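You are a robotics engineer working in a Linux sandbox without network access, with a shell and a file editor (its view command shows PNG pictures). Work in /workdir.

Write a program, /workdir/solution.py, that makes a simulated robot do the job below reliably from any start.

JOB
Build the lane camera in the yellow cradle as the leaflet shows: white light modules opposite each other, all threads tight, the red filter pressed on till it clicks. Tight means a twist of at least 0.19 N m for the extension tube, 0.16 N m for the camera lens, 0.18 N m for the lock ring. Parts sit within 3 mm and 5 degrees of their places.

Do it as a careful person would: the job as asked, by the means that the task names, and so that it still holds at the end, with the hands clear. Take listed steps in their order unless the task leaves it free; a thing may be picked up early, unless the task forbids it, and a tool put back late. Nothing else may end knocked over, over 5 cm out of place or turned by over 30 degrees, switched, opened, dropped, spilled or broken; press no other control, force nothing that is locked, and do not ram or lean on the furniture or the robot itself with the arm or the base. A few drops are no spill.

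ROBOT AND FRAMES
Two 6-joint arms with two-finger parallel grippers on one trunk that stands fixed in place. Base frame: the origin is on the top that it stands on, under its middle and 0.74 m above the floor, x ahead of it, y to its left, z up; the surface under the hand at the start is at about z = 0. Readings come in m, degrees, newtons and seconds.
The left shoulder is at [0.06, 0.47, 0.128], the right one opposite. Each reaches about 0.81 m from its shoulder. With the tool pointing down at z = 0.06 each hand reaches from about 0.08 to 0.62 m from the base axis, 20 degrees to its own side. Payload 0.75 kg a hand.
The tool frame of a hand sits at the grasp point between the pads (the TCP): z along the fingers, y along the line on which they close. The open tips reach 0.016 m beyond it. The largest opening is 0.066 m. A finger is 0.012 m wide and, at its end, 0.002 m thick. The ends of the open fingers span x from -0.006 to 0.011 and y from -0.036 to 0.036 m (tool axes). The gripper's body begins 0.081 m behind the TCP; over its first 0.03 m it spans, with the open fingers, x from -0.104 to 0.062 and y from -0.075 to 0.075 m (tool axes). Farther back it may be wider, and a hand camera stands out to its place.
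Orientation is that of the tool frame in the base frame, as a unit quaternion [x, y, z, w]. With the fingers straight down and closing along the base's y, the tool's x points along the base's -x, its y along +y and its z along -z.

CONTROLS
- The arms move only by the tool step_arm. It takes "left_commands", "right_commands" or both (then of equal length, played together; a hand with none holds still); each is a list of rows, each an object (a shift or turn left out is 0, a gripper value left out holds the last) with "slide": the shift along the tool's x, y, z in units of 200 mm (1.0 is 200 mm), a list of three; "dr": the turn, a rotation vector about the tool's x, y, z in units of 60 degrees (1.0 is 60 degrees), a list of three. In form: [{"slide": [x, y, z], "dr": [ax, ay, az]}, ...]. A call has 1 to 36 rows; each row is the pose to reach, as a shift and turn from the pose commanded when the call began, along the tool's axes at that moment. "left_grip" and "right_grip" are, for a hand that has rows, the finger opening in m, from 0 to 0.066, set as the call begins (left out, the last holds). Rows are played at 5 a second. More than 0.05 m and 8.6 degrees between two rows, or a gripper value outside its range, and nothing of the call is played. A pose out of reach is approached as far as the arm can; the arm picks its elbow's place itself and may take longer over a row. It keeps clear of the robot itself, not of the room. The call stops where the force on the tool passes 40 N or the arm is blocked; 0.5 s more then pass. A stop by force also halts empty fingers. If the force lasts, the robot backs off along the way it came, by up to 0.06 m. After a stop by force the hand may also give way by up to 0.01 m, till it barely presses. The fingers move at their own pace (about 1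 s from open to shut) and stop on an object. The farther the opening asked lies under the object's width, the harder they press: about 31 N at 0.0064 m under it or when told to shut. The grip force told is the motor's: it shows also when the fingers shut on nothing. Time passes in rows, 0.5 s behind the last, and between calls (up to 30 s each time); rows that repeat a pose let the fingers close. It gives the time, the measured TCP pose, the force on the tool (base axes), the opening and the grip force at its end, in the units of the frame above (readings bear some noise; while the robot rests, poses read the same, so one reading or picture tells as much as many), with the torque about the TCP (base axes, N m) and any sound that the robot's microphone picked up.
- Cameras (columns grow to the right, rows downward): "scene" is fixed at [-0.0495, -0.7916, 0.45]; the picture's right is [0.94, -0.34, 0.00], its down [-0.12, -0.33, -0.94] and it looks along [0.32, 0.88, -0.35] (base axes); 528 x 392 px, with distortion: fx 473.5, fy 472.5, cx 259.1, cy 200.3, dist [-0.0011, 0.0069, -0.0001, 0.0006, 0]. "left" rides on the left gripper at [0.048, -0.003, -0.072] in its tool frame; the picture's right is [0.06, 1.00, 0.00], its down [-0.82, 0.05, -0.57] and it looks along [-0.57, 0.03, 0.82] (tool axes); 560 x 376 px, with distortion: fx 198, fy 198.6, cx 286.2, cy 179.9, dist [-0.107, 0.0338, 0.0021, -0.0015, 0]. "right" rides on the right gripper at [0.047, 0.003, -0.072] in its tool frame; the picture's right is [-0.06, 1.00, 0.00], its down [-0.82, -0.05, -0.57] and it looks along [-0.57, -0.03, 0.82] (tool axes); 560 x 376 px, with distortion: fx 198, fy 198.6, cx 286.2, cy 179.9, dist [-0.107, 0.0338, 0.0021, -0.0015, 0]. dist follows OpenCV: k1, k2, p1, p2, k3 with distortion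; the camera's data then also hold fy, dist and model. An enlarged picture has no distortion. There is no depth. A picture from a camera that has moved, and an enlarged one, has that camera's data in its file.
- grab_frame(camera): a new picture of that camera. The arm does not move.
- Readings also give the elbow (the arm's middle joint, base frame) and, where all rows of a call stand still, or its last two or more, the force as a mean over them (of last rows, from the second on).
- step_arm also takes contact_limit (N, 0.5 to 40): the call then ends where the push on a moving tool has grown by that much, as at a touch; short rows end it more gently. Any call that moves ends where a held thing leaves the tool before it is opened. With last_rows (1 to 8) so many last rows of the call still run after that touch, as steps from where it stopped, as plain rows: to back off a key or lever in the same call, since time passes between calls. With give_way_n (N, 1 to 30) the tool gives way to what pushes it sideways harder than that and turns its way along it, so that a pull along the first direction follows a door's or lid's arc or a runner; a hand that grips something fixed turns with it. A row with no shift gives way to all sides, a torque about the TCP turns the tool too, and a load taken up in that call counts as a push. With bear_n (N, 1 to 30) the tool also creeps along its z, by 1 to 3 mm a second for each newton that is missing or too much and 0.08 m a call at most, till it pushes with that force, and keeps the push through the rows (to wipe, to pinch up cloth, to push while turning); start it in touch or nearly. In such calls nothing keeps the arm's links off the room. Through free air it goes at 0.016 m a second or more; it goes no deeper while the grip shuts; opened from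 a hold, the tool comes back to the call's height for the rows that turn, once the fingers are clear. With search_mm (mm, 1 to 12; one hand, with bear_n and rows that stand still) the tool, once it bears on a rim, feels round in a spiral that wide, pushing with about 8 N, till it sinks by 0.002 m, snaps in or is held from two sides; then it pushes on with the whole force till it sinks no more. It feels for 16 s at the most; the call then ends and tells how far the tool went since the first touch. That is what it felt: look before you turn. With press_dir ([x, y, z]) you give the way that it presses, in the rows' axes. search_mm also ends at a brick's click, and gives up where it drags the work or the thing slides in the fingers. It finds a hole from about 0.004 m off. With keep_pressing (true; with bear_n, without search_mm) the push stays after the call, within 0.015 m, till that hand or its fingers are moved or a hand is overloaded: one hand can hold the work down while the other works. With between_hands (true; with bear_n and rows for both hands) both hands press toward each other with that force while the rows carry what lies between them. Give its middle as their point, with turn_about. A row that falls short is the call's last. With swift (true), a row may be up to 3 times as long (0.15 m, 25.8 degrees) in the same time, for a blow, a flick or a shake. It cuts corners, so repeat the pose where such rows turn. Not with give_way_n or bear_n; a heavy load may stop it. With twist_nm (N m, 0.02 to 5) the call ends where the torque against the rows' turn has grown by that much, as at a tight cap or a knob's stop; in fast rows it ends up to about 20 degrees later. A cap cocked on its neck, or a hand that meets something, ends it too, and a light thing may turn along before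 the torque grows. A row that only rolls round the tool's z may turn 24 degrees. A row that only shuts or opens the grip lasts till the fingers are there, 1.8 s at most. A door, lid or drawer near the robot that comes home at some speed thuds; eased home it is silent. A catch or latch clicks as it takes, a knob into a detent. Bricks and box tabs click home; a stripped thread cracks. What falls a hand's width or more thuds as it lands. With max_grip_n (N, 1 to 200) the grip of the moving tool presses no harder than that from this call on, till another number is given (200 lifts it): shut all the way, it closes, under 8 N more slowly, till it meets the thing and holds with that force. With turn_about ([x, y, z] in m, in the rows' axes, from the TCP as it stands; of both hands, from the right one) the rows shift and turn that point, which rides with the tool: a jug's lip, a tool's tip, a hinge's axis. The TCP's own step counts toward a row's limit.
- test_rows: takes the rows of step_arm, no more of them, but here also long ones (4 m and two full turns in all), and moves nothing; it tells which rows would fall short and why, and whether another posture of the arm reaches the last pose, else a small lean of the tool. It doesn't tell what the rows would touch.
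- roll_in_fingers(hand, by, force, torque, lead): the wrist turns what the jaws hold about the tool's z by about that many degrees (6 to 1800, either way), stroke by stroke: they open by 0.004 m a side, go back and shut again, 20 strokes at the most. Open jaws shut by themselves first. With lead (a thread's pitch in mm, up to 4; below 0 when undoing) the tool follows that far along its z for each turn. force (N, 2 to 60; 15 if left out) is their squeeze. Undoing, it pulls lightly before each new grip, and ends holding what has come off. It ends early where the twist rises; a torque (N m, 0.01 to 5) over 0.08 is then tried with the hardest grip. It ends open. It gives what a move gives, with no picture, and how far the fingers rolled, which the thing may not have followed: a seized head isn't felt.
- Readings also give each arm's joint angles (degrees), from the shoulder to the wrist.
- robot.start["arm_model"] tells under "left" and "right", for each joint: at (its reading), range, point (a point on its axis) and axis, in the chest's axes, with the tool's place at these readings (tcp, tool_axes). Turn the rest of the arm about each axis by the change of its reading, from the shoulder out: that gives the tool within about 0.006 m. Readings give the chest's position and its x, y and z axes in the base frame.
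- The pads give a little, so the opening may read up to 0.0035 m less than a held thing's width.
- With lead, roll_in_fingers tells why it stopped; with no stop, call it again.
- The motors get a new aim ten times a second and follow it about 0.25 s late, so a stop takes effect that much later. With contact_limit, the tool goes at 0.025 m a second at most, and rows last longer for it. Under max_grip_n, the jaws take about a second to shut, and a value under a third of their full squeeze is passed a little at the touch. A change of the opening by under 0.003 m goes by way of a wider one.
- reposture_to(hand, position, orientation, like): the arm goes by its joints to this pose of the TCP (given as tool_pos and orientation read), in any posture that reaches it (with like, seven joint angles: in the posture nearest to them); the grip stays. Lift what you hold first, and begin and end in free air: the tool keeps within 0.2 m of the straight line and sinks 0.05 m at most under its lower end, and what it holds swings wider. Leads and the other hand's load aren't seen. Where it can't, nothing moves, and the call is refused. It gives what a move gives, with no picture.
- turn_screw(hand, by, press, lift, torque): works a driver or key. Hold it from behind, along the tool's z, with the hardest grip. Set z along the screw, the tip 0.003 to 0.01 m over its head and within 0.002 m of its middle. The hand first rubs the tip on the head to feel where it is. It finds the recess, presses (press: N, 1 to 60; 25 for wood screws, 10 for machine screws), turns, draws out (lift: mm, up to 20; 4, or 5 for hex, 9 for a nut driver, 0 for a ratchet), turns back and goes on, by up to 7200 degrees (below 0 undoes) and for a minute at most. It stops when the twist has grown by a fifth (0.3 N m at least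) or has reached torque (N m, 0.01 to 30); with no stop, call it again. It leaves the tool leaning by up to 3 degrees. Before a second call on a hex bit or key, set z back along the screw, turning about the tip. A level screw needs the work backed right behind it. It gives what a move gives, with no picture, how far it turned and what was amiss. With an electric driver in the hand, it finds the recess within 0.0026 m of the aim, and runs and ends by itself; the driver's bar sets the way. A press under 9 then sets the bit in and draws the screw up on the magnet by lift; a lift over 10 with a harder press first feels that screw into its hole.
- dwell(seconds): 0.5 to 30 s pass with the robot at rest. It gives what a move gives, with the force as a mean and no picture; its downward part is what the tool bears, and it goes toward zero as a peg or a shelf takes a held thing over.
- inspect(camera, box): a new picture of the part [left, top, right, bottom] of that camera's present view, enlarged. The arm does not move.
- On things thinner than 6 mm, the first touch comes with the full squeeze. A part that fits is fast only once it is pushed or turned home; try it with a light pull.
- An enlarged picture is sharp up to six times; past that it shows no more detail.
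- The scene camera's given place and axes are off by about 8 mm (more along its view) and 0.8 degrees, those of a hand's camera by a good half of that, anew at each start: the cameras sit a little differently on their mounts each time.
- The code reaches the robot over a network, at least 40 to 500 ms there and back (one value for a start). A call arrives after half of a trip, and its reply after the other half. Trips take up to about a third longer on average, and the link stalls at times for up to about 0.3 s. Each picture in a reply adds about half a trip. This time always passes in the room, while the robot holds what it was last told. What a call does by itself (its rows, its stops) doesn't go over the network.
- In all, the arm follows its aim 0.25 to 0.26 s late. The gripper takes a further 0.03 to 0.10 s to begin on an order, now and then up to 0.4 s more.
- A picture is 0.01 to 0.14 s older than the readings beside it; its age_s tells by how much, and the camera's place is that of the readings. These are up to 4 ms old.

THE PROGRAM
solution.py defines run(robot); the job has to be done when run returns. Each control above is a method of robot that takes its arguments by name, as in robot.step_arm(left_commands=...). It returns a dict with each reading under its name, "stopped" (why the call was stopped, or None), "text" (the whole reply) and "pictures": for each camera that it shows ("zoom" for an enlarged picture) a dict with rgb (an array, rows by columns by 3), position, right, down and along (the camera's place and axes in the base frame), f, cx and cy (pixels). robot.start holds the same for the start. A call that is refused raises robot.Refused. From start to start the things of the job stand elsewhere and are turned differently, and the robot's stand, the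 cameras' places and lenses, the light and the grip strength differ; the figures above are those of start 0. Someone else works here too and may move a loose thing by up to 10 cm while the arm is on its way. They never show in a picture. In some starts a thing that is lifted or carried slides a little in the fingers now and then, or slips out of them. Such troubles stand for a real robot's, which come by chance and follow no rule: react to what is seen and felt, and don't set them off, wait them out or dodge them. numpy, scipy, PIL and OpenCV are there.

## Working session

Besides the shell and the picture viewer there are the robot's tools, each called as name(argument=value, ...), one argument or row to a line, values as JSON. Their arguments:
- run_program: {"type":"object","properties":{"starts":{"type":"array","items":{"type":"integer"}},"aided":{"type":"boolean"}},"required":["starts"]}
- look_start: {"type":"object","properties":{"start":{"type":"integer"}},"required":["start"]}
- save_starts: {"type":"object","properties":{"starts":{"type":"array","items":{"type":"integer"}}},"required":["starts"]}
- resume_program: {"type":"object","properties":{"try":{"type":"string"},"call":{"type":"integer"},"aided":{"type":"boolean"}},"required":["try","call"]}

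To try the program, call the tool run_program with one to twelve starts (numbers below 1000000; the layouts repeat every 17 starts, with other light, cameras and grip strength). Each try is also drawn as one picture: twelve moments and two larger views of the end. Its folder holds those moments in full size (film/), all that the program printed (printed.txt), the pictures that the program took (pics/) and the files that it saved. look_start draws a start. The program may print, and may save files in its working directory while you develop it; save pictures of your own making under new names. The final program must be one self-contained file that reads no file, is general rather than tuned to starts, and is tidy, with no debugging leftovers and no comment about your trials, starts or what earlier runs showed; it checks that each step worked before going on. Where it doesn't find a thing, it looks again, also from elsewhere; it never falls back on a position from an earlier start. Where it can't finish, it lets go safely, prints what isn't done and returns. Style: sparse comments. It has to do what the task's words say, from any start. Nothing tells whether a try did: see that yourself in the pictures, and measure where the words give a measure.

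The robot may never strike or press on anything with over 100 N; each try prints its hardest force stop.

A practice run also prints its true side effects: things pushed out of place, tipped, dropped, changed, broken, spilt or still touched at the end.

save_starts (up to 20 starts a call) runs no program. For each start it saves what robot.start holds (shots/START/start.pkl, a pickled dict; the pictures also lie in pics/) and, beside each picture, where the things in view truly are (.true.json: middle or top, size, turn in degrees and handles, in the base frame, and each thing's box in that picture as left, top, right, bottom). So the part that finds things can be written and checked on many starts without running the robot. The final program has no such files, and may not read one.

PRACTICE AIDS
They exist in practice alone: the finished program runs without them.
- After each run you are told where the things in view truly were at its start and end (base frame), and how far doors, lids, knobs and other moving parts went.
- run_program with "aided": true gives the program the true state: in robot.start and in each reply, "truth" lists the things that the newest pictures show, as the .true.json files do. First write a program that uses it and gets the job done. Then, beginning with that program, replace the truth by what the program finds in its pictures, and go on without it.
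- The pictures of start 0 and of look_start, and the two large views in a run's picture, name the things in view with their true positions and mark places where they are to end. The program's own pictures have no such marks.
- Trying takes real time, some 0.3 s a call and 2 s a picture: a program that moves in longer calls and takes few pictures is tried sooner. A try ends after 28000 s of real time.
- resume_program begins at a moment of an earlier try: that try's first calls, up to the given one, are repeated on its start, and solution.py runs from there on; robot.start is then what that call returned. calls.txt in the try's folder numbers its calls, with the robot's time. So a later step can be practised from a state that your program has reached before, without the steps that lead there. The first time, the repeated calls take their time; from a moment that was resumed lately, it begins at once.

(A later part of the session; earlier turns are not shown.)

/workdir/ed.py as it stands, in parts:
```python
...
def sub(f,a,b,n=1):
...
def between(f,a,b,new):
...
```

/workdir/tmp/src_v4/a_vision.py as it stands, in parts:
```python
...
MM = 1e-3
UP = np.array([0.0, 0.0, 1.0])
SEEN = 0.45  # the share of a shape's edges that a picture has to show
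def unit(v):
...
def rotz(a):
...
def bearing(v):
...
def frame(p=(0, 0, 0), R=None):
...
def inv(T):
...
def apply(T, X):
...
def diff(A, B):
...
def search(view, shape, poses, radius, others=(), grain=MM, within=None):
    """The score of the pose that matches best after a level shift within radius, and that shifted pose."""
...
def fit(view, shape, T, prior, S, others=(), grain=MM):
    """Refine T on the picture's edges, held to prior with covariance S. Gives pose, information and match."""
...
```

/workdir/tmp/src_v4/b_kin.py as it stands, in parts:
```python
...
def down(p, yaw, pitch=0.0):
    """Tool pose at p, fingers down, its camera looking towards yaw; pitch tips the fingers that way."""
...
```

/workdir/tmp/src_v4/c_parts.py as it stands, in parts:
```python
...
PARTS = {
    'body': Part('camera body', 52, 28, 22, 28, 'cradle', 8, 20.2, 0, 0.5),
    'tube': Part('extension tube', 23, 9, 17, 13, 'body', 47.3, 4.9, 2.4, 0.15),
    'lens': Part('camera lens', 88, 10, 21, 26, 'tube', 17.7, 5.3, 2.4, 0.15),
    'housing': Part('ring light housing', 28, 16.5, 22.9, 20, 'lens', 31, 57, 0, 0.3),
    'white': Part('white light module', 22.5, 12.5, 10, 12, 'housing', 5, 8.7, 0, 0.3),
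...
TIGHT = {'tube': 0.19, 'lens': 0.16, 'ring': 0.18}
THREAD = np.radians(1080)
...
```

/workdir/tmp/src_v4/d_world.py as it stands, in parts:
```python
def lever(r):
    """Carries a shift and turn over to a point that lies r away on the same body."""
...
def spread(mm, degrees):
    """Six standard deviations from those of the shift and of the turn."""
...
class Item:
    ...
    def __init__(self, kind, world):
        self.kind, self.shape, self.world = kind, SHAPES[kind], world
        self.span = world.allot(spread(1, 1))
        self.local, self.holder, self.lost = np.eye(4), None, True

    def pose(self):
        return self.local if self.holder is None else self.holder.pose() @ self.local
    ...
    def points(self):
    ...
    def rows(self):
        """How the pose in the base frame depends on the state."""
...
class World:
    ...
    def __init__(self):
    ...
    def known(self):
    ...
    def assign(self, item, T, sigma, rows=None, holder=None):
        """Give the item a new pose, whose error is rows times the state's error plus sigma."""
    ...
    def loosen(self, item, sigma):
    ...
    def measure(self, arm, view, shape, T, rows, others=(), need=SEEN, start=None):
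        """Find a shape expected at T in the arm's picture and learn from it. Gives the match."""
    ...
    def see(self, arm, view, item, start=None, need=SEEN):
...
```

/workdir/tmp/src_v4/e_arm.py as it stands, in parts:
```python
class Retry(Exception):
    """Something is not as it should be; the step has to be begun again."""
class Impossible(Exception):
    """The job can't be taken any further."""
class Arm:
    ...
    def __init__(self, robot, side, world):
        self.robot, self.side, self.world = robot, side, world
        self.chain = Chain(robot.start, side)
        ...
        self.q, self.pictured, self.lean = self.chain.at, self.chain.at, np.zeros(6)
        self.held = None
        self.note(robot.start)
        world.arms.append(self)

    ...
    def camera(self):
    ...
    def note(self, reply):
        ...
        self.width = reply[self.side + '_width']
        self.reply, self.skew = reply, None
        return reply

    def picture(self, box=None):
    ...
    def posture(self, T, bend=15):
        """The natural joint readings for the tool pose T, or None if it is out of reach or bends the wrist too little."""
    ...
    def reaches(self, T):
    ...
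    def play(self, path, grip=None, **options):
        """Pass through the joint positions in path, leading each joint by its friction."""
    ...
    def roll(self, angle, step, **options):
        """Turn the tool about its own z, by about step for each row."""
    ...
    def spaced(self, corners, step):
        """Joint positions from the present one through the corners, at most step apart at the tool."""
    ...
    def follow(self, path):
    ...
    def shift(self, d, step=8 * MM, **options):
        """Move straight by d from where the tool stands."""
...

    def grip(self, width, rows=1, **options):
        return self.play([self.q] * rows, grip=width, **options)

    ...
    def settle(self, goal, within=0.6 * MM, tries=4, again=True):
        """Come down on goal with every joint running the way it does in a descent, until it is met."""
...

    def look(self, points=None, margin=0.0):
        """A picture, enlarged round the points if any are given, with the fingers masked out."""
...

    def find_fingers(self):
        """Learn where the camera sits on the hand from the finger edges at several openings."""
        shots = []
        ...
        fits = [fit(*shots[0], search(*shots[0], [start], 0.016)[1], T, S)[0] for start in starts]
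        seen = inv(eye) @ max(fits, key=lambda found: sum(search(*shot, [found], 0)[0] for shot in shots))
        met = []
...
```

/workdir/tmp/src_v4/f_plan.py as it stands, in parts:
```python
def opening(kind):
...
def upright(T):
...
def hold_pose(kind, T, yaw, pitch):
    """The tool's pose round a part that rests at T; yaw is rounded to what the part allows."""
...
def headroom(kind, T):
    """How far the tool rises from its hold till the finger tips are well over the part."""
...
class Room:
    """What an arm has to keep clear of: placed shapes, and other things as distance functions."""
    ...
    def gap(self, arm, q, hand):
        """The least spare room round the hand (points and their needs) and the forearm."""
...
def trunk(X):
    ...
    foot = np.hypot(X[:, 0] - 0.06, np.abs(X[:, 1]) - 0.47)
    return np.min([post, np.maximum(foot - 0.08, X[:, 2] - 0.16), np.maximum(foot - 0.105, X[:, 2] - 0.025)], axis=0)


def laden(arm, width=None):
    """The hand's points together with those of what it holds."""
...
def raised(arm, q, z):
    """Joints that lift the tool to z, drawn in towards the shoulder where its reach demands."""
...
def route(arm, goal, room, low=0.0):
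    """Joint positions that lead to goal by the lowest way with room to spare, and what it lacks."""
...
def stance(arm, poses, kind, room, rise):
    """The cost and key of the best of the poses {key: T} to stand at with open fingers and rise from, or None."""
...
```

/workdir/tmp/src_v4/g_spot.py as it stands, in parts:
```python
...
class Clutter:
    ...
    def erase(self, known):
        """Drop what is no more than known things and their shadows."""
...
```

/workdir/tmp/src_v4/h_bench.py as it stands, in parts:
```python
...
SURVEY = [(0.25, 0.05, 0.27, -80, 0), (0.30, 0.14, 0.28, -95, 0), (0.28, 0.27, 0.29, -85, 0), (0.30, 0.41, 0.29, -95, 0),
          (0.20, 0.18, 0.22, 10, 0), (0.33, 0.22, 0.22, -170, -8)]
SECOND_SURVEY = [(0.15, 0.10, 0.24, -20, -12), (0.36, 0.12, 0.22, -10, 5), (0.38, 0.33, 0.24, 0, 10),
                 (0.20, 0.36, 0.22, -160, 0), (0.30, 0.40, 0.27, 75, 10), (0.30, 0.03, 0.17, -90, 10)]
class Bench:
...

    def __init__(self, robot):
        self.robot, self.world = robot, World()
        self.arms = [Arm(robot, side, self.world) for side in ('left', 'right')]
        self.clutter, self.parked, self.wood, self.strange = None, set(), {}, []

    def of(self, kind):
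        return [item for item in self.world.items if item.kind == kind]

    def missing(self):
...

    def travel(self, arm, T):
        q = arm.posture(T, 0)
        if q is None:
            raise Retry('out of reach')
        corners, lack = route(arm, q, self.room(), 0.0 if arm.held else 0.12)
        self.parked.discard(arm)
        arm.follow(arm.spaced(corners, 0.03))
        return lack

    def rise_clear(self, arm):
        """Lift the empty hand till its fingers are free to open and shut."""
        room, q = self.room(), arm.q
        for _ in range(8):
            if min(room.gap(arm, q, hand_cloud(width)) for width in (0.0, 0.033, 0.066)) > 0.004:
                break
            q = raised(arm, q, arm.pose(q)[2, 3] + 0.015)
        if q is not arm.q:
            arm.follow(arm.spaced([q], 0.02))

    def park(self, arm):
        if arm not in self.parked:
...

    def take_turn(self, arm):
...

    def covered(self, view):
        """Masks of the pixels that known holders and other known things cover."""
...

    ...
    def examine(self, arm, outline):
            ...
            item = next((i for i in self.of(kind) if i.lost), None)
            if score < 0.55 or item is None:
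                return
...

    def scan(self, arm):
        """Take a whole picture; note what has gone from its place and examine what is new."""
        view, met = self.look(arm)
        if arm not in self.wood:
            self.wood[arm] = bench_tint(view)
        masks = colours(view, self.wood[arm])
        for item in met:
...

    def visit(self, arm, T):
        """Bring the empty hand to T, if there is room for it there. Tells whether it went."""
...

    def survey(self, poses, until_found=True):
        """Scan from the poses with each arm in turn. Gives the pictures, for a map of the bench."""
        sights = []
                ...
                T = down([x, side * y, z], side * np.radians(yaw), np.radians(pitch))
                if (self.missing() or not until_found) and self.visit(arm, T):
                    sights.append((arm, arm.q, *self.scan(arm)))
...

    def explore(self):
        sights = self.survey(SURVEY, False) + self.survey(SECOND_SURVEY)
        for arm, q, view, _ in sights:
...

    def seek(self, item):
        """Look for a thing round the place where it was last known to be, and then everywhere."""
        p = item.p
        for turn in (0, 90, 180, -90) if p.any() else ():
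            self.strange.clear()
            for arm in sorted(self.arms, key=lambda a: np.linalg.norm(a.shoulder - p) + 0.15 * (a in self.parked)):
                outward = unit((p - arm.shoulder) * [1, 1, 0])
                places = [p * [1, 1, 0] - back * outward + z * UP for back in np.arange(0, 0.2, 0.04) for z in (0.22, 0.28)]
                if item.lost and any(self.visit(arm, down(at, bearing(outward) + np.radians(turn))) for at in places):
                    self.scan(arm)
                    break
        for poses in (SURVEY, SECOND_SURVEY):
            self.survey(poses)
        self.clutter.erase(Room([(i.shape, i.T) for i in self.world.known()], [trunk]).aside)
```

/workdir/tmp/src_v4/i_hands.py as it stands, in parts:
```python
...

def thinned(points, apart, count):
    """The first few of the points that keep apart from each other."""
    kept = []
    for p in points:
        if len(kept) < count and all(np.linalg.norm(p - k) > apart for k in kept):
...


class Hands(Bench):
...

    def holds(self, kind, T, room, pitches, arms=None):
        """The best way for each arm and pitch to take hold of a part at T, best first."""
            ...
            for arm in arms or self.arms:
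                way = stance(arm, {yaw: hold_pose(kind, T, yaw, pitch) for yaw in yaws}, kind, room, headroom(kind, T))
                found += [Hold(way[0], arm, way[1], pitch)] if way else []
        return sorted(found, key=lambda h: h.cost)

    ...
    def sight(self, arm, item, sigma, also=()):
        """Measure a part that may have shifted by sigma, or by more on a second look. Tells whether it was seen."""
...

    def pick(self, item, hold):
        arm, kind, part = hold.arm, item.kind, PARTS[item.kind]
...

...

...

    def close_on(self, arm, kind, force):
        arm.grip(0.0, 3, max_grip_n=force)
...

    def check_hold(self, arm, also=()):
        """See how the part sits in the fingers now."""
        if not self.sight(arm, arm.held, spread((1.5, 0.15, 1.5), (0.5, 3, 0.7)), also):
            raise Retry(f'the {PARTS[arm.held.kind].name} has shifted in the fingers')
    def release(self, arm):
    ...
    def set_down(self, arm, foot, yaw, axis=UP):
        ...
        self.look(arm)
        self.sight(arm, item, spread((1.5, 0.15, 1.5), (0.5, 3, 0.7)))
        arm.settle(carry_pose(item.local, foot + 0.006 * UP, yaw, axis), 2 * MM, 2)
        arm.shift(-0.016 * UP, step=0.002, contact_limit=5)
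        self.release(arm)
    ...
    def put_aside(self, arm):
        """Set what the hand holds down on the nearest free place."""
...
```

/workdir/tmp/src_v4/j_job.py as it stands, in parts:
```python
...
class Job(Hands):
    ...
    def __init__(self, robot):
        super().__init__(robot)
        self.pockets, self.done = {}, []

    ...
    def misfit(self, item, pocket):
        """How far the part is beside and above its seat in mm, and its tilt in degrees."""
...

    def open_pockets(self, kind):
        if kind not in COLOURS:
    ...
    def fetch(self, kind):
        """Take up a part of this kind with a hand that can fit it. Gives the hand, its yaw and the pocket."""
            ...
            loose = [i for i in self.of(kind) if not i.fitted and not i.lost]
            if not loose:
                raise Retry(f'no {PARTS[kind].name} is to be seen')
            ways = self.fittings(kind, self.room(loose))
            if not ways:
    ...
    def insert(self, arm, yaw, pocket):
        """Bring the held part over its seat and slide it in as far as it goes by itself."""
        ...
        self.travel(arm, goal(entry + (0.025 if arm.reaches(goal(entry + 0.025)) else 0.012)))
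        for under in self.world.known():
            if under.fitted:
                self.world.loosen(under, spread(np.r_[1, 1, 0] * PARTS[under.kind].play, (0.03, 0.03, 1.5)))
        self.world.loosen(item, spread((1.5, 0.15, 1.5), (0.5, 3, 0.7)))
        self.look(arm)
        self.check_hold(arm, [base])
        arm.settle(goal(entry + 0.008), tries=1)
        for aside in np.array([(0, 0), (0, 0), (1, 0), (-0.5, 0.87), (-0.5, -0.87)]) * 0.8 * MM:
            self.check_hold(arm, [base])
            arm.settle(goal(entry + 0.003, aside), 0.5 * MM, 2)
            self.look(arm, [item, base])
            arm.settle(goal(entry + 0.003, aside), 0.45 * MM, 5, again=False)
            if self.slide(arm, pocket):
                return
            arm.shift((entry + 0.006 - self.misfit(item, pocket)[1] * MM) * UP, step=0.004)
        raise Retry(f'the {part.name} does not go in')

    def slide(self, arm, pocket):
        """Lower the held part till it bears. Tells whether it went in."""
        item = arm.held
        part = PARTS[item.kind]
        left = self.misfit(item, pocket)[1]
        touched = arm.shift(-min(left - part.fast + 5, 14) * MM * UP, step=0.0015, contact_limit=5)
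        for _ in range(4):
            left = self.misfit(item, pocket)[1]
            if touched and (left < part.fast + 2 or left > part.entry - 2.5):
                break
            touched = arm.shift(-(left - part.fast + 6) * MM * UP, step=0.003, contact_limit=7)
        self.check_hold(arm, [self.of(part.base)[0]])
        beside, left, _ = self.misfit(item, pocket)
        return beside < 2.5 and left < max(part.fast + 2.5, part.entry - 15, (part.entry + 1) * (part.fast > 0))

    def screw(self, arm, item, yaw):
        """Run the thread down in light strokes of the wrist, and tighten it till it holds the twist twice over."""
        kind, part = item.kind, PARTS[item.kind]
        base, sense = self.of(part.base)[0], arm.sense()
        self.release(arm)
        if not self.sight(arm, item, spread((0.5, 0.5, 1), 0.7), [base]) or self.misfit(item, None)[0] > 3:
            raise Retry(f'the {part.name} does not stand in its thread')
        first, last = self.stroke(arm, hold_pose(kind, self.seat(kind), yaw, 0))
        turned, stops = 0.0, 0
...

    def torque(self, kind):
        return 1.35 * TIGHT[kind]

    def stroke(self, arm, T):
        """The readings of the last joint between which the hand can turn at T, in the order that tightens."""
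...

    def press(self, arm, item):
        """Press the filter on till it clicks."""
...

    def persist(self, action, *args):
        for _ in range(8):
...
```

```bash
cd /workdir; cat > tmp/e2.py <<'E'
exec(open('ed.py').read())
f='src/d_world.py'
sub(f,"        self.local, self.holder, self.lost = np.eye(4), None, True\n","        self.local, self.holder, self.lost = np.eye(4), None, True\n        self.turned, self.bad_holds = 0.0, []\n")

f='src/e_arm.py'
sub(f,"        self.held = None\n        self.note","        self.held, self.clicked, self.calibrated = None, False, False\n        self.note")
sub(f,"        self.reply, self.skew = reply, None\n","        self.clicked |= 'snap' in reply['text'] or 'click' in reply['text']\n        self.reply, self.skew = reply, None\n")
sub(f,"    def grip(self, width","""    def lower(self, depth):
        \"\"\"Go down till something bears, which is expected after depth.\"\"\"
        for way in (depth + 0.014, 0.014):
            if self.shift(-way * UP, step=0.0015, contact_limit=5):
                return

    def grip(self, width""")
sub(f,"def find_fingers(self):\n        \"\"\"Learn where the camera sits on the hand from the finger edges at several openings.\"\"\"",
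      "def find_fingers(self, need):\n        \"\"\"Learn where the camera sits on the hand from the finger edges at several openings, if these match.\"\"\"")
between(f,"        seen = inv(eye) @ max(fits",None,"""        best = max(fits, key=lambda found: sum(search(*shot, [found], 0)[0] for shot in shots))
        self.calibrated = np.mean([fit(*shot, best, T, S)[2] for shot in shots]) > need
        for view, edges in shots * self.calibrated.item():
            view.T = self.camera()
            self.world.measure(self, view, edges, self.pose(), self.rows(), start=view.T @ inv(eye) @ best)
""")
sub(f,"""        self.calibrated = np.mean([fit(*shot, best, T, S)[2] for shot in shots]) > need
        for view, edges in shots * self.calibrated.item():
""","""        self.calibrated = np.mean([fit(*shot, best, T, S)[2] for shot in shots]) > need
        for view, edges in shots if self.calibrated else ():
""")

f='src/f_plan.py'
sub(f,"np.maximum(foot - 0.08, X[:, 2] - 0.16), np.maximum(foot - 0.105, X[:, 2] - 0.025)]","np.maximum(foot - 0.1, X[:, 2] - 0.16)]")

f='src/h_bench.py'
sub(f,"        self.clutter, self.parked, self.wood, self.strange = None, set(), {}, []\n","""        self.clutter, self.parked, self.wood, self.strange = None, set(), {}, []
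        self.least_score, self.least_fingers, self.rng = 0.55, dict.fromkeys(self.arms, 0.75), np.random.default_rng(0)
""")
between(f,"    def travel(","    def park(","""    def travel(self, arm, T):
        q = arm.posture(T, 0)
        if q is None:
            raise Retry('out of reach')
        self.rise_clear(arm, [arm.width])
        corners, lack = route(arm, q, self.room(), 0.0 if arm.held else 0.12)
        self.parked.discard(arm)
        arm.follow(arm.spaced(corners, 0.03))
        return lack

    def rise_clear(self, arm, widths=(0.0, 0.033, 0.066)):
        \"\"\"Lift the hand straight up till it is free at these openings.\"\"\"
        room, way = self.room(), [arm.q]
        while len(way) < 9 and min(room.gap(arm, way[-1], laden(arm, width)) for width in widths) < 0.004:
            way.append(raised(arm, way[-1], arm.pose(way[-1])[2, 3] + 0.015))
        arm.follow(arm.spaced(way[1:], 0.02))

""")
between(f,"    def look(","    def covered(","""    def learn(self, arm, view, items=()):
        \"\"\"Measure the items and every other known thing in the picture. Gives how well each one matches.\"\"\"
        rest = [i for i in self.world.known() if i not in items and (i.holder is arm or i.holder not in self.arms)
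                and np.linalg.norm(i.p - view.T[:3, 3]) < 0.5]
        rest.sort(key=lambda i: -i.shape.radius * (0.5 if 'holder' in i.kind else 1))
        return {item: self.world.see(arm, view, item) for item in list(items) + rest}

    def look(self, arm, items=(), margin=0.0):
        view = arm.look(np.vstack([item.points() for item in items]) if items else None, margin)
        return view, self.learn(arm, view, items)

    def find_at(self, arm, item, poses, sigma, base, need=SEEN):
        \"\"\"Look for the item at a few poses on base, and take the one that matches best. Tells whether any did.\"\"\"
        view = arm.look(np.vstack([base.points()] + [apply(T, item.shape.points) for T in poses]))

        def match(T):
            self.world.assign(item, T, sigma, lever(T[:3, 3] - base.p) @ base.rows())
            return self.world.see(arm, view, item, need=np.inf)
        item.lost = match(max(poses, key=match)) < need or self.learn(arm, view, [item, base])[item] < SEEN
        return not item.lost

""")
sub(f,"score < 0.55 or","score < self.least_score or")
sub(f,"""        if arm not in self.wood:
            arm.find_fingers()
""","""        if not arm.calibrated:
            arm.find_fingers(self.least_fingers[arm])
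            self.least_fingers[arm] -= 0.07
""")
sub(f,"def survey(self, poses, until_found=True):","def survey(self, poses, wanted):")
sub(f,"Scan from the poses with each arm in turn. Gives","Scan from the poses with each arm in turn while wanted() holds. Gives")
sub(f,"if (self.missing() or not until_found) and self.visit(arm, T):","if wanted() and self.visit(arm, T):")
sub(f,"self.survey(SURVEY, False) + self.survey(SECOND_SURVEY)","self.survey(SURVEY, lambda: True) + self.survey(SECOND_SURVEY, self.missing)")
between(f,"    def seek(",None,"""    def seek(self, item):
        \"\"\"Look for a thing round the place where it was last known to be, and then everywhere.\"\"\"
        p, twist = item.p, self.rng.uniform(-0.4, 0.4)
        for turn in twist + np.radians([0, 90, 180, -90]) if p.any() else ():
            self.strange.clear()
            for arm in sorted(self.arms, key=lambda a: np.linalg.norm(a.shoulder - p) + 0.15 * (a in self.parked)):
                outward = unit((p - arm.shoulder) * [1, 1, 0])
                places = [p * [1, 1, 0] - back * outward + z * UP for back in np.arange(0, 0.2, 0.04) for z in (0.22, 0.28)]
                if item.lost and any(self.visit(arm, down(at, bearing(outward) + turn)) for at in places):
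                    self.scan(arm)
                    break
            self.least_score = max(self.least_score - 0.03 * item.lost, 0.45)
        for poses in (SURVEY, SECOND_SURVEY):
            self.survey(poses + self.rng.uniform(-1, 1, np.shape(poses)) * [0.02, 0.02, 0.02, 25, 0], lambda: item.lost)
        self.least_score = 0.5 if item.lost else 0.55
        self.clutter.erase(Room([(i.shape, i.T) for i in self.world.known()], [trunk]).aside)
""")

f='src/i_hands.py'
sub(f,"def holds(self, kind, T, room, pitches, arms=None):","def holds(self, kind, T, room, pitches, arms=None):")
sub(f,"""                way = stance(arm, {yaw: hold_pose(kind, T, yaw, pitch) for yaw in yaws}, kind, room, headroom(kind, T))
""","""                poses = {yaw: hold_pose(kind, T, yaw, pitch) for yaw in yaws}
                poses = {yaw: pose for yaw, pose in poses.items() if not self.has_failed(arm, pose)}
                way = stance(arm, poses, kind, room, headroom(kind, T))
""")
sub(f,"""    def holds(self""","""    def __init__(self, robot):
        super().__init__(robot)
        self.bad_holds = []

    def has_failed(self, arm, T):
        return any(a is arm and (np.abs(diff(T, bad)) < spread(15, (10, 10, 40))).all() for a, bad in self.bad_holds)

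    def holds(self""")
sub('src/d_world.py',"self.turned, self.bad_holds = 0.0, []","self.turned = 0.0")
between(f,"    def pick(","    def close_on(","""    def reach_for(self, item, hold):
        \"\"\"Bring the open fingers round the part.\"\"\"
        arm, kind, name = hold.arm, item.kind, PARTS[item.kind].name
        rise = headroom(kind, item.T)

        def goal(height=0.0):
            return frame(height * UP) @ hold_pose(kind, item.T, hold.yaw, hold.pitch)

        def check(sigma):
            if not self.sight(arm, item, sigma):
                item.lost = True
                raise Retry(f'the {name} is not where it was')
        self.take_turn(arm)
        self.rise_clear(arm)
        arm.grip(opening(kind), max_grip_n=200)
        self.travel(arm, goal(rise + 0.03 * arm.reaches(goal(rise + 0.03))))
        check(spread((4, 4, 0.3), (0.3, 0.3, 5)) if upright(item.T) else spread((4, 4, 2), 4))
        if not stance(arm, {0: goal()}, kind, self.room([item]), rise):
            raise Retry(f'the {name} needs another hold')
        for height in (rise, 0.008):
            if np.hypot(*arm.settle(goal(height), tries=1)[:2]) > 4 * MM:
                arm.settle(goal(height), 2 * MM, 2, again=False)
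            check(spread((0.7, 0.7, 0.1), 0.2))
        if np.linalg.norm(arm.settle(goal(), 0.8 * MM)[:3]) > 4 * MM:
            raise Retry(f'the hand does not get to the {name}')

    def take(self, arm, item):
        \"\"\"Shut the fingers on the part between them.\"\"\"
        self.close_on(arm, item.kind, 200)
        local = inv(arm.pose()) @ item.T
        local[1, 3] -= apply(local, PARTS[item.kind].waist * MM * UP)[1]
        self.world.assign(item, local, spread((1, 0.3, 0.5), 0.7), holder=arm)
        arm.held, item.turned = item, 0.0

    def pick(self, item, hold):
        arm = hold.arm
        try:
            self.reach_for(item, hold)
            self.take(arm, item)
        except Retry:
            if not item.lost:
                self.bad_holds.append((arm, hold_pose(item.kind, item.T, hold.yaw, hold.pitch)))
            raise
        arm.shift((0.02 + (PARTS[item.kind].entry * MM if item.p[2] > 0.05 else 0)) * UP)
        self.check_hold(arm)

""")
sub(f,"self.sight(arm, arm.held, spread((1.5, 0.15, 1.5), (0.5, 3, 0.7)), also)","self.sight(arm, arm.held, SLIDING, also)")
sub(f,"self.sight(arm, item, spread((1.5, 0.15, 1.5), (0.5, 3, 0.7)))","self.sight(arm, item, SLIDING)")
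sub(f,"arm.shift(-0.016 * UP, step=0.002, contact_limit=5)","arm.lower(0.006)")
sub(f,"\n\n\ndef thinned","\nSLIDING = spread((1.5, 0.15, 1.5), (0.5, 3, 0.7))  # how a part may move in the fingers between two looks\n\n\ndef thinned")

f='src/j_job.py'
sub(f,"self.pockets, self.done = {}, []","self.pockets, self.done, self.unfound = {}, [], set()")
sub(f,"""    def open_pockets(""","""    def stands(self, item, pocket):
        \"\"\"Whether a loose part is in its seat, but for being screwed or pressed home.\"\"\"
        fast, (beside, above, tilt) = PARTS[item.kind].fast, self.misfit(item, pocket)
        if fast:
            return beside < 3 and above < fast + 4 and tilt < 8 or beside < 6 and item.turned > THREAD / 2
        return beside < 2.5 and abs(above) < 3 and tilt < 4.5

    def open_pockets(""")
sub(f,"""            if not loose:
                raise""","""            if not loose:
                self.unfound.clear()
                raise""")
between(f,"        for under in self.world.known():","    def stroke(","""        for under in self.world.known():
            if under.fitted:
                spin = 8 if under.kind == 'housing' and pocket is not None else 1.5
                self.world.loosen(under, spread(np.r_[1, 1, 0] * PARTS[under.kind].play, (0.03, 0.03, spin)))
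        self.world.loosen(item, SLIDING)
        self.look(arm)
        self.check_hold(arm, [base])
        arm.settle(goal(entry + 0.008), tries=1)
        for aside in np.array([(0, 0), (0, 0), (1, 0), (-0.5, 0.87), (-0.5, -0.87)]) * 0.8 * MM:
            self.check_hold(arm, [base])
            arm.settle(goal(entry + 0.003, aside), 0.5 * MM, 2)
            self.look(arm, [item, base])
            arm.settle(goal(entry + 0.003, aside), 0.45 * MM, 5, again=False)
            if self.slide(arm, pocket):
                return
            self.draw_out(arm, pocket)
            if pocket is not None:
                self.world.loosen(base, spread(0, (0, 0, 4)))
        raise Retry(f'the {part.name} does not go in')

    def slide(self, arm, pocket):
        \"\"\"Lower the held part till it bears. Tells whether it went in.\"\"\"
        item = arm.held
        part = PARTS[item.kind]
        arm.clicked, left = False, self.misfit(item, pocket)[1]
        for _ in range(4):
            arm.lower((left - part.fast) * MM)
            before, left = left, self.misfit(item, pocket)[1]
            if left < part.fast + 2.5 or before - left < 5:
                break
        self.sight(arm, item, SLIDING, [self.of(part.base)[0]])
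        beside, left, _ = self.misfit(item, pocket)
        return item.kind == 'filter' and arm.clicked or beside < 4 and left < max(part.fast + 4, part.entry - 4)

    def draw_out(self, arm, pocket):
        \"\"\"Lift the held part straight off its seat, if it is on it.\"\"\"
        beside, above, _ = self.misfit(arm.held, pocket)
        rise = PARTS[arm.held.kind].entry + 8 - above
        if beside < 15 and rise > 0:
            arm.shift(rise * MM * UP, step=0.004)

    def twist(self, arm, item, span, angle, force, torque, step=12):
        \"\"\"One stroke of the wrist on a threaded part. Tells whether the twist has reached torque.\"\"\"
        kind, sense = item.kind, arm.sense()
        first, last = span[::int(np.sign(angle))]
        if (last - arm.q[5]) * sense * np.sign(angle) < np.radians(40):
            arm.roll((first - arm.q[5]) * sense, np.radians(22))
        T = self.seat(kind) @ frame(PARTS[kind].fast * np.clip(1 - item.turned / THREAD, 0, 1) * MM * UP)
        arm.settle(hold_pose(kind, T, bearing(-arm.pose()[:3, 0]), 0), 1.2 * MM, 2, again=False)
        self.close_on(arm, kind, force)
        before = arm.q[5]
        try:
            return arm.roll(min(angle, (last - before) * sense, key=abs), np.radians(step), twist_nm=torque)
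        finally:
            item.turned += (arm.q[5] - before) * sense
            arm.grip(opening(kind), 2, max_grip_n=200)

    def run_down(self, arm, item, span):
        \"\"\"Turn the part lightly till it meets its seat; if it binds too early, back it off and begin anew.\"\"\"
        binds = restarts = 0
        while item.turned < 2.5 * THREAD:
            binds = binds + 1 if self.twist(arm, item, span, 2 * np.pi, 15, 0.08 + 0.03 * binds) else 0
            if binds and item.turned > 0.6 * THREAD or restarts == 3:
                return restarts < 3
            if binds == 2:
                for _ in range(6):
                    if item.turned > -1:
                        self.twist(arm, item, span, -2 - item.turned, 200, 0.4)
                item.turned, binds, restarts = 0.0, 0, restarts + 1
        return False

    def screw(self, arm, item, yaw):
        \"\"\"Run the thread down, and tighten it till it holds the twist without yielding further.\"\"\"
        span = self.stroke(arm, hold_pose(item.kind, self.seat(item.kind), yaw, 0))
        if not self.run_down(arm, item, span):
            self.take(arm, item)
            raise Retry(f'the thread of the {PARTS[item.kind].name} does not take')
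        margin, holds = 1.5, 0
        for _ in range(12):
            before = item.turned
            stopped = self.twist(arm, item, span, np.radians(36), 200, margin * TIGHT[item.kind], 2)
            holds = holds + 1 if stopped else 0
            if holds > 3 or holds > 1 and item.turned - before < np.radians(7):
                return
            if not stopped:
                margin = max(margin - 0.1, 1.15)
                if not self.run_down(arm, item, span):
                    break
        raise Retry(f'the {PARTS[item.kind].name} does not get tight')

""")
between(f,"    def press(","    def persist(","""    def press(self, arm):
        \"\"\"Press the held filter on till it clicks, and let go.\"\"\"
        try:
            for force in (6, 10, 15, 20):
                if not arm.clicked:
                    arm.play([arm.q] * 10, bear_n=force)
        finally:
            self.release(arm)
        if not arm.clicked:
            raise Retry('the filter does not click')

    def check_seat(self, arm, item, pocket, above=0.0):
        \"\"\"See where the part has come to rest: so far above its seat, or else where the hand left it.\"\"\"
        base, seat = self.of(PARTS[item.kind].base)[0], self.seat(item.kind, pocket)
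        seat = seat @ frame(above * MM * UP, rotz(bearing((inv(seat) @ item.T)[:3, 0])))
        poses = [seat, item.T]
        if not any(self.find_at(arm, item, poses, k * spread(0.6, (1, 1, 2)), base) for k in (1, 3)):
            raise Retry(f'the {PARTS[item.kind].name} is not on its seat')
        if not self.stands(item, pocket):
            raise Retry(f'the {PARTS[item.kind].name} sits askew')

    def place(self, kind):
        \"\"\"Get a part of this kind into its seat with a hand round it. Gives part, hand, the hand's yaw and pocket.\"\"\"
        for item in self.of(kind):
            for pocket in self.open_pockets(kind):
                if not item.fitted and not item.lost and self.stands(item, pocket):
                    hold = (self.holds(kind, item.T, self.room([item]), [0]) + [None])[0]
                    if hold is None:
                        raise Impossible(f'no hand reaches the {PARTS[kind].name} in its seat')
                    self.reach_for(item, hold)
                    if kind == 'filter':
                        self.take(hold.arm, item)
                    return item, hold.arm, hold.yaw, pocket
        arm, yaw, pocket = self.fetch(kind)
        item = arm.held
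        self.insert(arm, yaw, pocket)
        if kind != 'filter':
            self.release(arm)
        return item, arm, yaw, pocket

    def fit_part(self, kind):
        part = PARTS[kind]
        item, arm, yaw, pocket = self.place(kind)
        if kind in TIGHT:
            self.check_seat(arm, item, pocket, part.fast * (item.turned < THREAD / 2))
            self.screw(arm, item, yaw)
        elif kind == 'filter':
            self.press(arm)
        arm.shift(min(headroom(kind, item.T), 0.04) * UP)
        self.check_seat(arm, item, pocket)
        base = self.of(part.base)[0]
        local = inv(base.T) @ self.seat(kind, pocket)
        local[:3, :3] = rotz(bearing((inv(base.T) @ item.T)[:3, 0]))
        self.world.assign(item, local, spread((part.play, part.play, 0.15), (0.1, 0.1, 1.5)), holder=base)
        self.pockets[pocket] = kind

    def seek_on_stack(self, item):
        \"\"\"Look whether a part that got lost over its seat has come to rest in it or on its rim.\"\"\"
        part, base, p = PARTS[item.kind], self.of(PARTS[item.kind].base)[0], item.p
        seats = [self.seat(item.kind, pocket) for pocket in self.open_pockets(item.kind)]
        seat = min(seats, key=lambda T: np.linalg.norm(T[:3, 3] - p))
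        if np.hypot(*(p - seat[:3, 3])[:2]) > 0.04 or not (base.fitted or base.kind == 'cradle'):
            return
        spin, last = rotz(bearing((inv(seat) @ item.T)[:3, 0])), item.T
        poses = [seat @ frame(z * MM * UP, spin) for z in {0, part.fast, part.entry}]
        for hold in self.holds(item.kind, seat, self.room(), [0]):
            if item.lost and self.visit(hold.arm, frame((part.entry * MM + 0.04) * UP) @ hold_pose(item.kind, seat, hold.yaw, 0)):
                any(self.find_at(hold.arm, item, poses, k * spread(0.7, (1.5, 1.5, 5)), base, 0.55) for k in (1, 3))
        if item.lost:
            item.local = last

    def recover(self):
        \"\"\"Empty the hands and find what has gone missing.\"\"\"
        for arm in self.arms:
            if arm.held:
                for pocket in self.open_pockets(arm.held.kind) if arm.held.p[2] > 0.006 else ():
                    self.draw_out(arm, pocket)
                self.put_aside(arm)
        for item in self.missing():
            if item.lost and item not in self.unfound and item.kind in PARTS and item.p.any():
                self.seek_on_stack(item)
            if item.lost and item not in self.unfound:
                self.seek(item)
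        self.unfound = set(self.missing())

""")
between(f,"    def torque(","    def stroke(","") if "def torque(" in open(f).read() else None
E
python3 tmp/e2.py; python3 mk.py; sed -n '/def insert/,/def persist/p' src/j_job.py
```

```text
    def insert(self, arm, yaw, pocket):
        """Bring the held part over its seat and slide it in as far as it goes by itself."""
        item = arm.held
        part = PARTS[item.kind]
        base, entry = self.of(part.base)[0], part.entry * MM

        def goal(rise, aside=(0, 0)):
            T, heading = self.seat(item.kind, pocket), yaw
            if item.kind == 'body':
                heading += wrap(bearing(T[:3, 0]) - bearing((carry_pose(item.local, UP, yaw) @ item.local)[:3, 0]), np.pi / 2)
            return carry_pose(item.local, apply(T, np.r_[aside, rise]), heading, T[:3, 2])
        self.travel(arm, goal(entry + (0.025 if arm.reaches(goal(entry + 0.025)) else 0.012)))
        for under in self.world.known():
            if under.fitted:
                spin = 8 if under.kind == 'housing' and pocket is not None else 1.5
                self.world.loosen(under, spread(np.r_[1, 1, 0] * PARTS[under.kind].play, (0.03, 0.03, spin)))
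        self.world.loosen(item, SLIDING)
        self.look(arm)
        self.check_hold(arm, [base])
        arm.settle(goal(entry + 0.008), tries=1)
        for aside in np.array([(0, 0), (0, 0), (1, 0), (-0.5, 0.87), (-0.5, -0.87)]) * 0.8 * MM:
            self.check_hold(arm, [base])
            arm.settle(goal(entry + 0.003, aside), 0.5 * MM, 2)
            self.look(arm, [item, base])
            arm.settle(goal(entry + 0.003, aside), 0.45 * MM, 5, again=False)
            if self.slide(arm, pocket):
                return
            self.draw_out(arm, pocket)
            if pocket is not None:
                self.world.loosen(base, spread(0, (0, 0, 4)))
        raise Retry(f'the {part.name} does not go in')

    def slide(self, arm, pocket):
        """Lower the held part till it bears. Tells whether it went in."""
        item = arm.held
        part = PARTS[item.kind]
        arm.clicked, left = False, self.misfit(item, pocket)[1]
        for _ in range(4):
            arm.lower((left - part.fast) * MM)
            before, left = left, self.misfit(item, pocket)[1]
            if left < part.fast + 2.5 or before - left < 5:
                break
        self.sight(arm, item, SLIDING, [self.of(part.base)[0]])
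        beside, left, _ = self.misfit(item, pocket)
        return item.kind == 'filter' and arm.clicked or beside < 4 and left < max(part.fast + 4, part.entry - 4)

    def draw_out(self, arm, pocket):
        """Lift the held part straight off its seat, if it is on it."""
        beside, above, _ = self.misfit(arm.held, pocket)
        rise = PARTS[arm.held.kind].entry + 8 - above
        if beside < 15 and rise > 0:
            arm.shift(rise * MM * UP, step=0.004)

    def twist(self, arm, item, span, angle, force, torque, step=12):
        """One stroke of the wrist on a threaded part. Tells whether the twist has reached torque."""
        kind, sense = item.kind, arm.sense()
        first, last = span[::int(np.sign(angle))]
        if (last - arm.q[5]) * sense * np.sign(angle) < np.radians(40):
            arm.roll((first - arm.q[5]) * sense, np.radians(22))
        T = self.seat(kind) @ frame(PARTS[kind].fast * np.clip(1 - item.turned / THREAD, 0, 1) * MM * UP)
        arm.settle(hold_pose(kind, T, bearing(-arm.pose()[:3, 0]), 0), 1.2 * MM, 2, again=False)
        self.close_on(arm, kind, force)
        before = arm.q[5]
        try:
            return arm.roll(min(angle, (last - before) * sense, key=abs), np.radians(step), twist_nm=torque)
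        finally:
            item.turned += (arm.q[5] - before) * sense
            arm.grip(opening(kind), 2, max_grip_n=200)

    def run_down(self, arm, item, span):
        """Turn the part lightly till it meets its seat; if it binds too early, back it off and begin anew."""
        binds = restarts = 0
        while item.turned < 2.5 * THREAD:
            binds = binds + 1 if self.twist(arm, item, span, 2 * np.pi, 15, 0.08 + 0.03 * binds) else 0
            if binds and item.turned > 0.6 * THREAD or restarts == 3:
                return restarts < 3
            if binds == 2:
                for _ in range(6):
                    if item.turned > -1:
                        self.twist(arm, item, span, -2 - item.turned, 200, 0.4)
                item.turned, binds, restarts = 0.0, 0, restarts + 1
        return False

    def screw(self, arm, item, yaw):
        """Run the thread down, and tighten it till it holds the twist without yielding further."""
        span = self.stroke(arm, hold_pose(item.kind, self.seat(item.kind), yaw, 0))
        if not self.run_down(arm, item, span):
            self.take(arm, item)
            raise Retry(f'the thread of the {PARTS[item.kind].name} does not take')
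        margin, holds = 1.5, 0
        for _ in range(12):
            before = item.turned
            stopped = self.twist(arm, item, span, np.radians(36), 200, margin * TIGHT[item.kind], 2)
            holds = holds + 1 if stopped else 0
            if holds > 3 or holds > 1 and item.turned - before < np.radians(7):
                return
            if not stopped:
                margin = max(margin - 0.1, 1.15)
                if not self.run_down(arm, item, span):
                    break
        raise Retry(f'the {PARTS[item.kind].name} does not get tight')

    def stroke(self, arm, T):
        """The readings of the last joint between which the hand can turn at T, in the order that tightens."""
        q = arm.solve(T)[0]
        room = self.room([i for i in self.world.known() if np.hypot(*(i.p - T[:3, 3])[:2]) < 0.045])
        ends = []
        for way in (-arm.sense(), arm.sense()):
            end = q[5]
            while way * end < np.radians(145) and room.gap(arm, np.r_[q[:5], end + way * 0.15], hand_cloud(0.066)) > 0:
                end += way * 0.15
            ends.append(end)
        if abs(ends[1] - ends[0]) < np.radians(60):
            raise Retry('the hand has no room to turn')
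        return ends

    def press(self, arm):
        """Press the held filter on till it clicks, and let go."""
        try:
            for force in (6, 10, 15, 20):
                if not arm.clicked:
                    arm.play([arm.q] * 10, bear_n=force)
        finally:
            self.release(arm)
        if not arm.clicked:
            raise Retry('the filter does not click')

    def check_seat(self, arm, item, pocket, above=0.0):
        """See where the part has come to rest: so far above its seat, or else where the hand left it."""
        base, seat = self.of(PARTS[item.kind].base)[0], self.seat(item.kind, pocket)
        seat = seat @ frame(above * MM * UP, rotz(bearing((inv(seat) @ item.T)[:3, 0])))
        poses = [seat, item.T]
        if not any(self.find_at(arm, item, poses, k * spread(0.6, (1, 1, 2)), base) for k in (1, 3)):
            raise Retry(f'the {PARTS[item.kind].name} is not on its seat')
        if not self.stands(item, pocket):
            raise Retry(f'the {PARTS[item.kind].name} sits askew')

    def place(self, kind):
        """Get a part of this kind into its seat with a hand round it. Gives part, hand, the hand's yaw and pocket."""
        for item in self.of(kind):
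            for pocket in self.open_pockets(kind):
                if not item.fitted and not item.lost and self.stands(item, pocket):
                    hold = (self.holds(kind, item.T, self.room([item]), [0]) + [None])[0]
                    if hold is None:
                        raise Impossible(f'no hand reaches the {PARTS[kind].name} in its seat')
                    self.reach_for(item, hold)
                    if kind == 'filter':
                        self.take(hold.arm, item)
                    return item, hold.arm, hold.yaw, pocket
        arm, yaw, pocket = self.fetch(kind)
        item = arm.held
        self.insert(arm, yaw, pocket)
        if kind != 'filter':
            self.release(arm)
        return item, arm, yaw, pocket

    def fit_part(self, kind):
        part = PARTS[kind]
        item, arm, yaw, pocket = self.place(kind)
        if kind in TIGHT:
            self.check_seat(arm, item, pocket, part.fast * (item.turned < THREAD / 2))
            self.screw(arm, item, yaw)
        elif kind == 'filter':
            self.press(arm)
        arm.shift(min(headroom(kind, item.T), 0.04) * UP)
        self.check_seat(arm, item, pocket)
        base = self.of(part.base)[0]
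        local = inv(base.T) @ self.seat(kind, pocket)
        local[:3, :3] = rotz(bearing((inv(base.T) @ item.T)[:3, 0]))
        self.world.assign(item, local, spread((part.play, part.play, 0.15), (0.1, 0.1, 1.5)), holder=base)
        self.pockets[pocket] = kind

    def seek_on_stack(self, item):
        """Look whether a part that got lost over its seat has come to rest in it or on its rim."""
        part, base, p = PARTS[item.kind], self.of(PARTS[item.kind].base)[0], item.p
        seats = [self.seat(item.kind, pocket) for pocket in self.open_pockets(item.kind)]
        seat = min(seats, key=lambda T: np.linalg.norm(T[:3, 3] - p))
        if np.hypot(*(p - seat[:3, 3])[:2]) > 0.04 or not (base.fitted or base.kind == 'cradle'):
            return
        spin, last = rotz(bearing((inv(seat) @ item.T)[:3, 0])), item.T
        poses = [seat @ frame(z * MM * UP, spin) for z in {0, part.fast, part.entry}]
        for hold in self.holds(item.kind, seat, self.room(), [0]):
            if item.lost and self.visit(hold.arm, frame((part.entry * MM + 0.04) * UP) @ hold_pose(item.kind, seat, hold.yaw, 0)):
                any(self.find_at(hold.arm, item, poses, k * spread(0.7, (1.5, 1.5, 5)), base, 0.55) for k in (1, 3))
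        if item.lost:
            item.local = last

    def recover(self):
        """Empty the hands and find what has gone missing."""
        for arm in self.arms:
            if arm.held:
                for pocket in self.open_pockets(arm.held.kind) if arm.held.p[2] > 0.006 else ():
                    self.draw_out(arm, pocket)
                self.put_aside(arm)
        for item in self.missing():
            if item.lost and item not in self.unfound and item.kind in PARTS and item.p.any():
                self.seek_on_stack(item)
            if item.lost and item not in self.unfound:
                self.seek(item)
        self.unfound = set(self.missing())

    def persist(self, action, *args):
```

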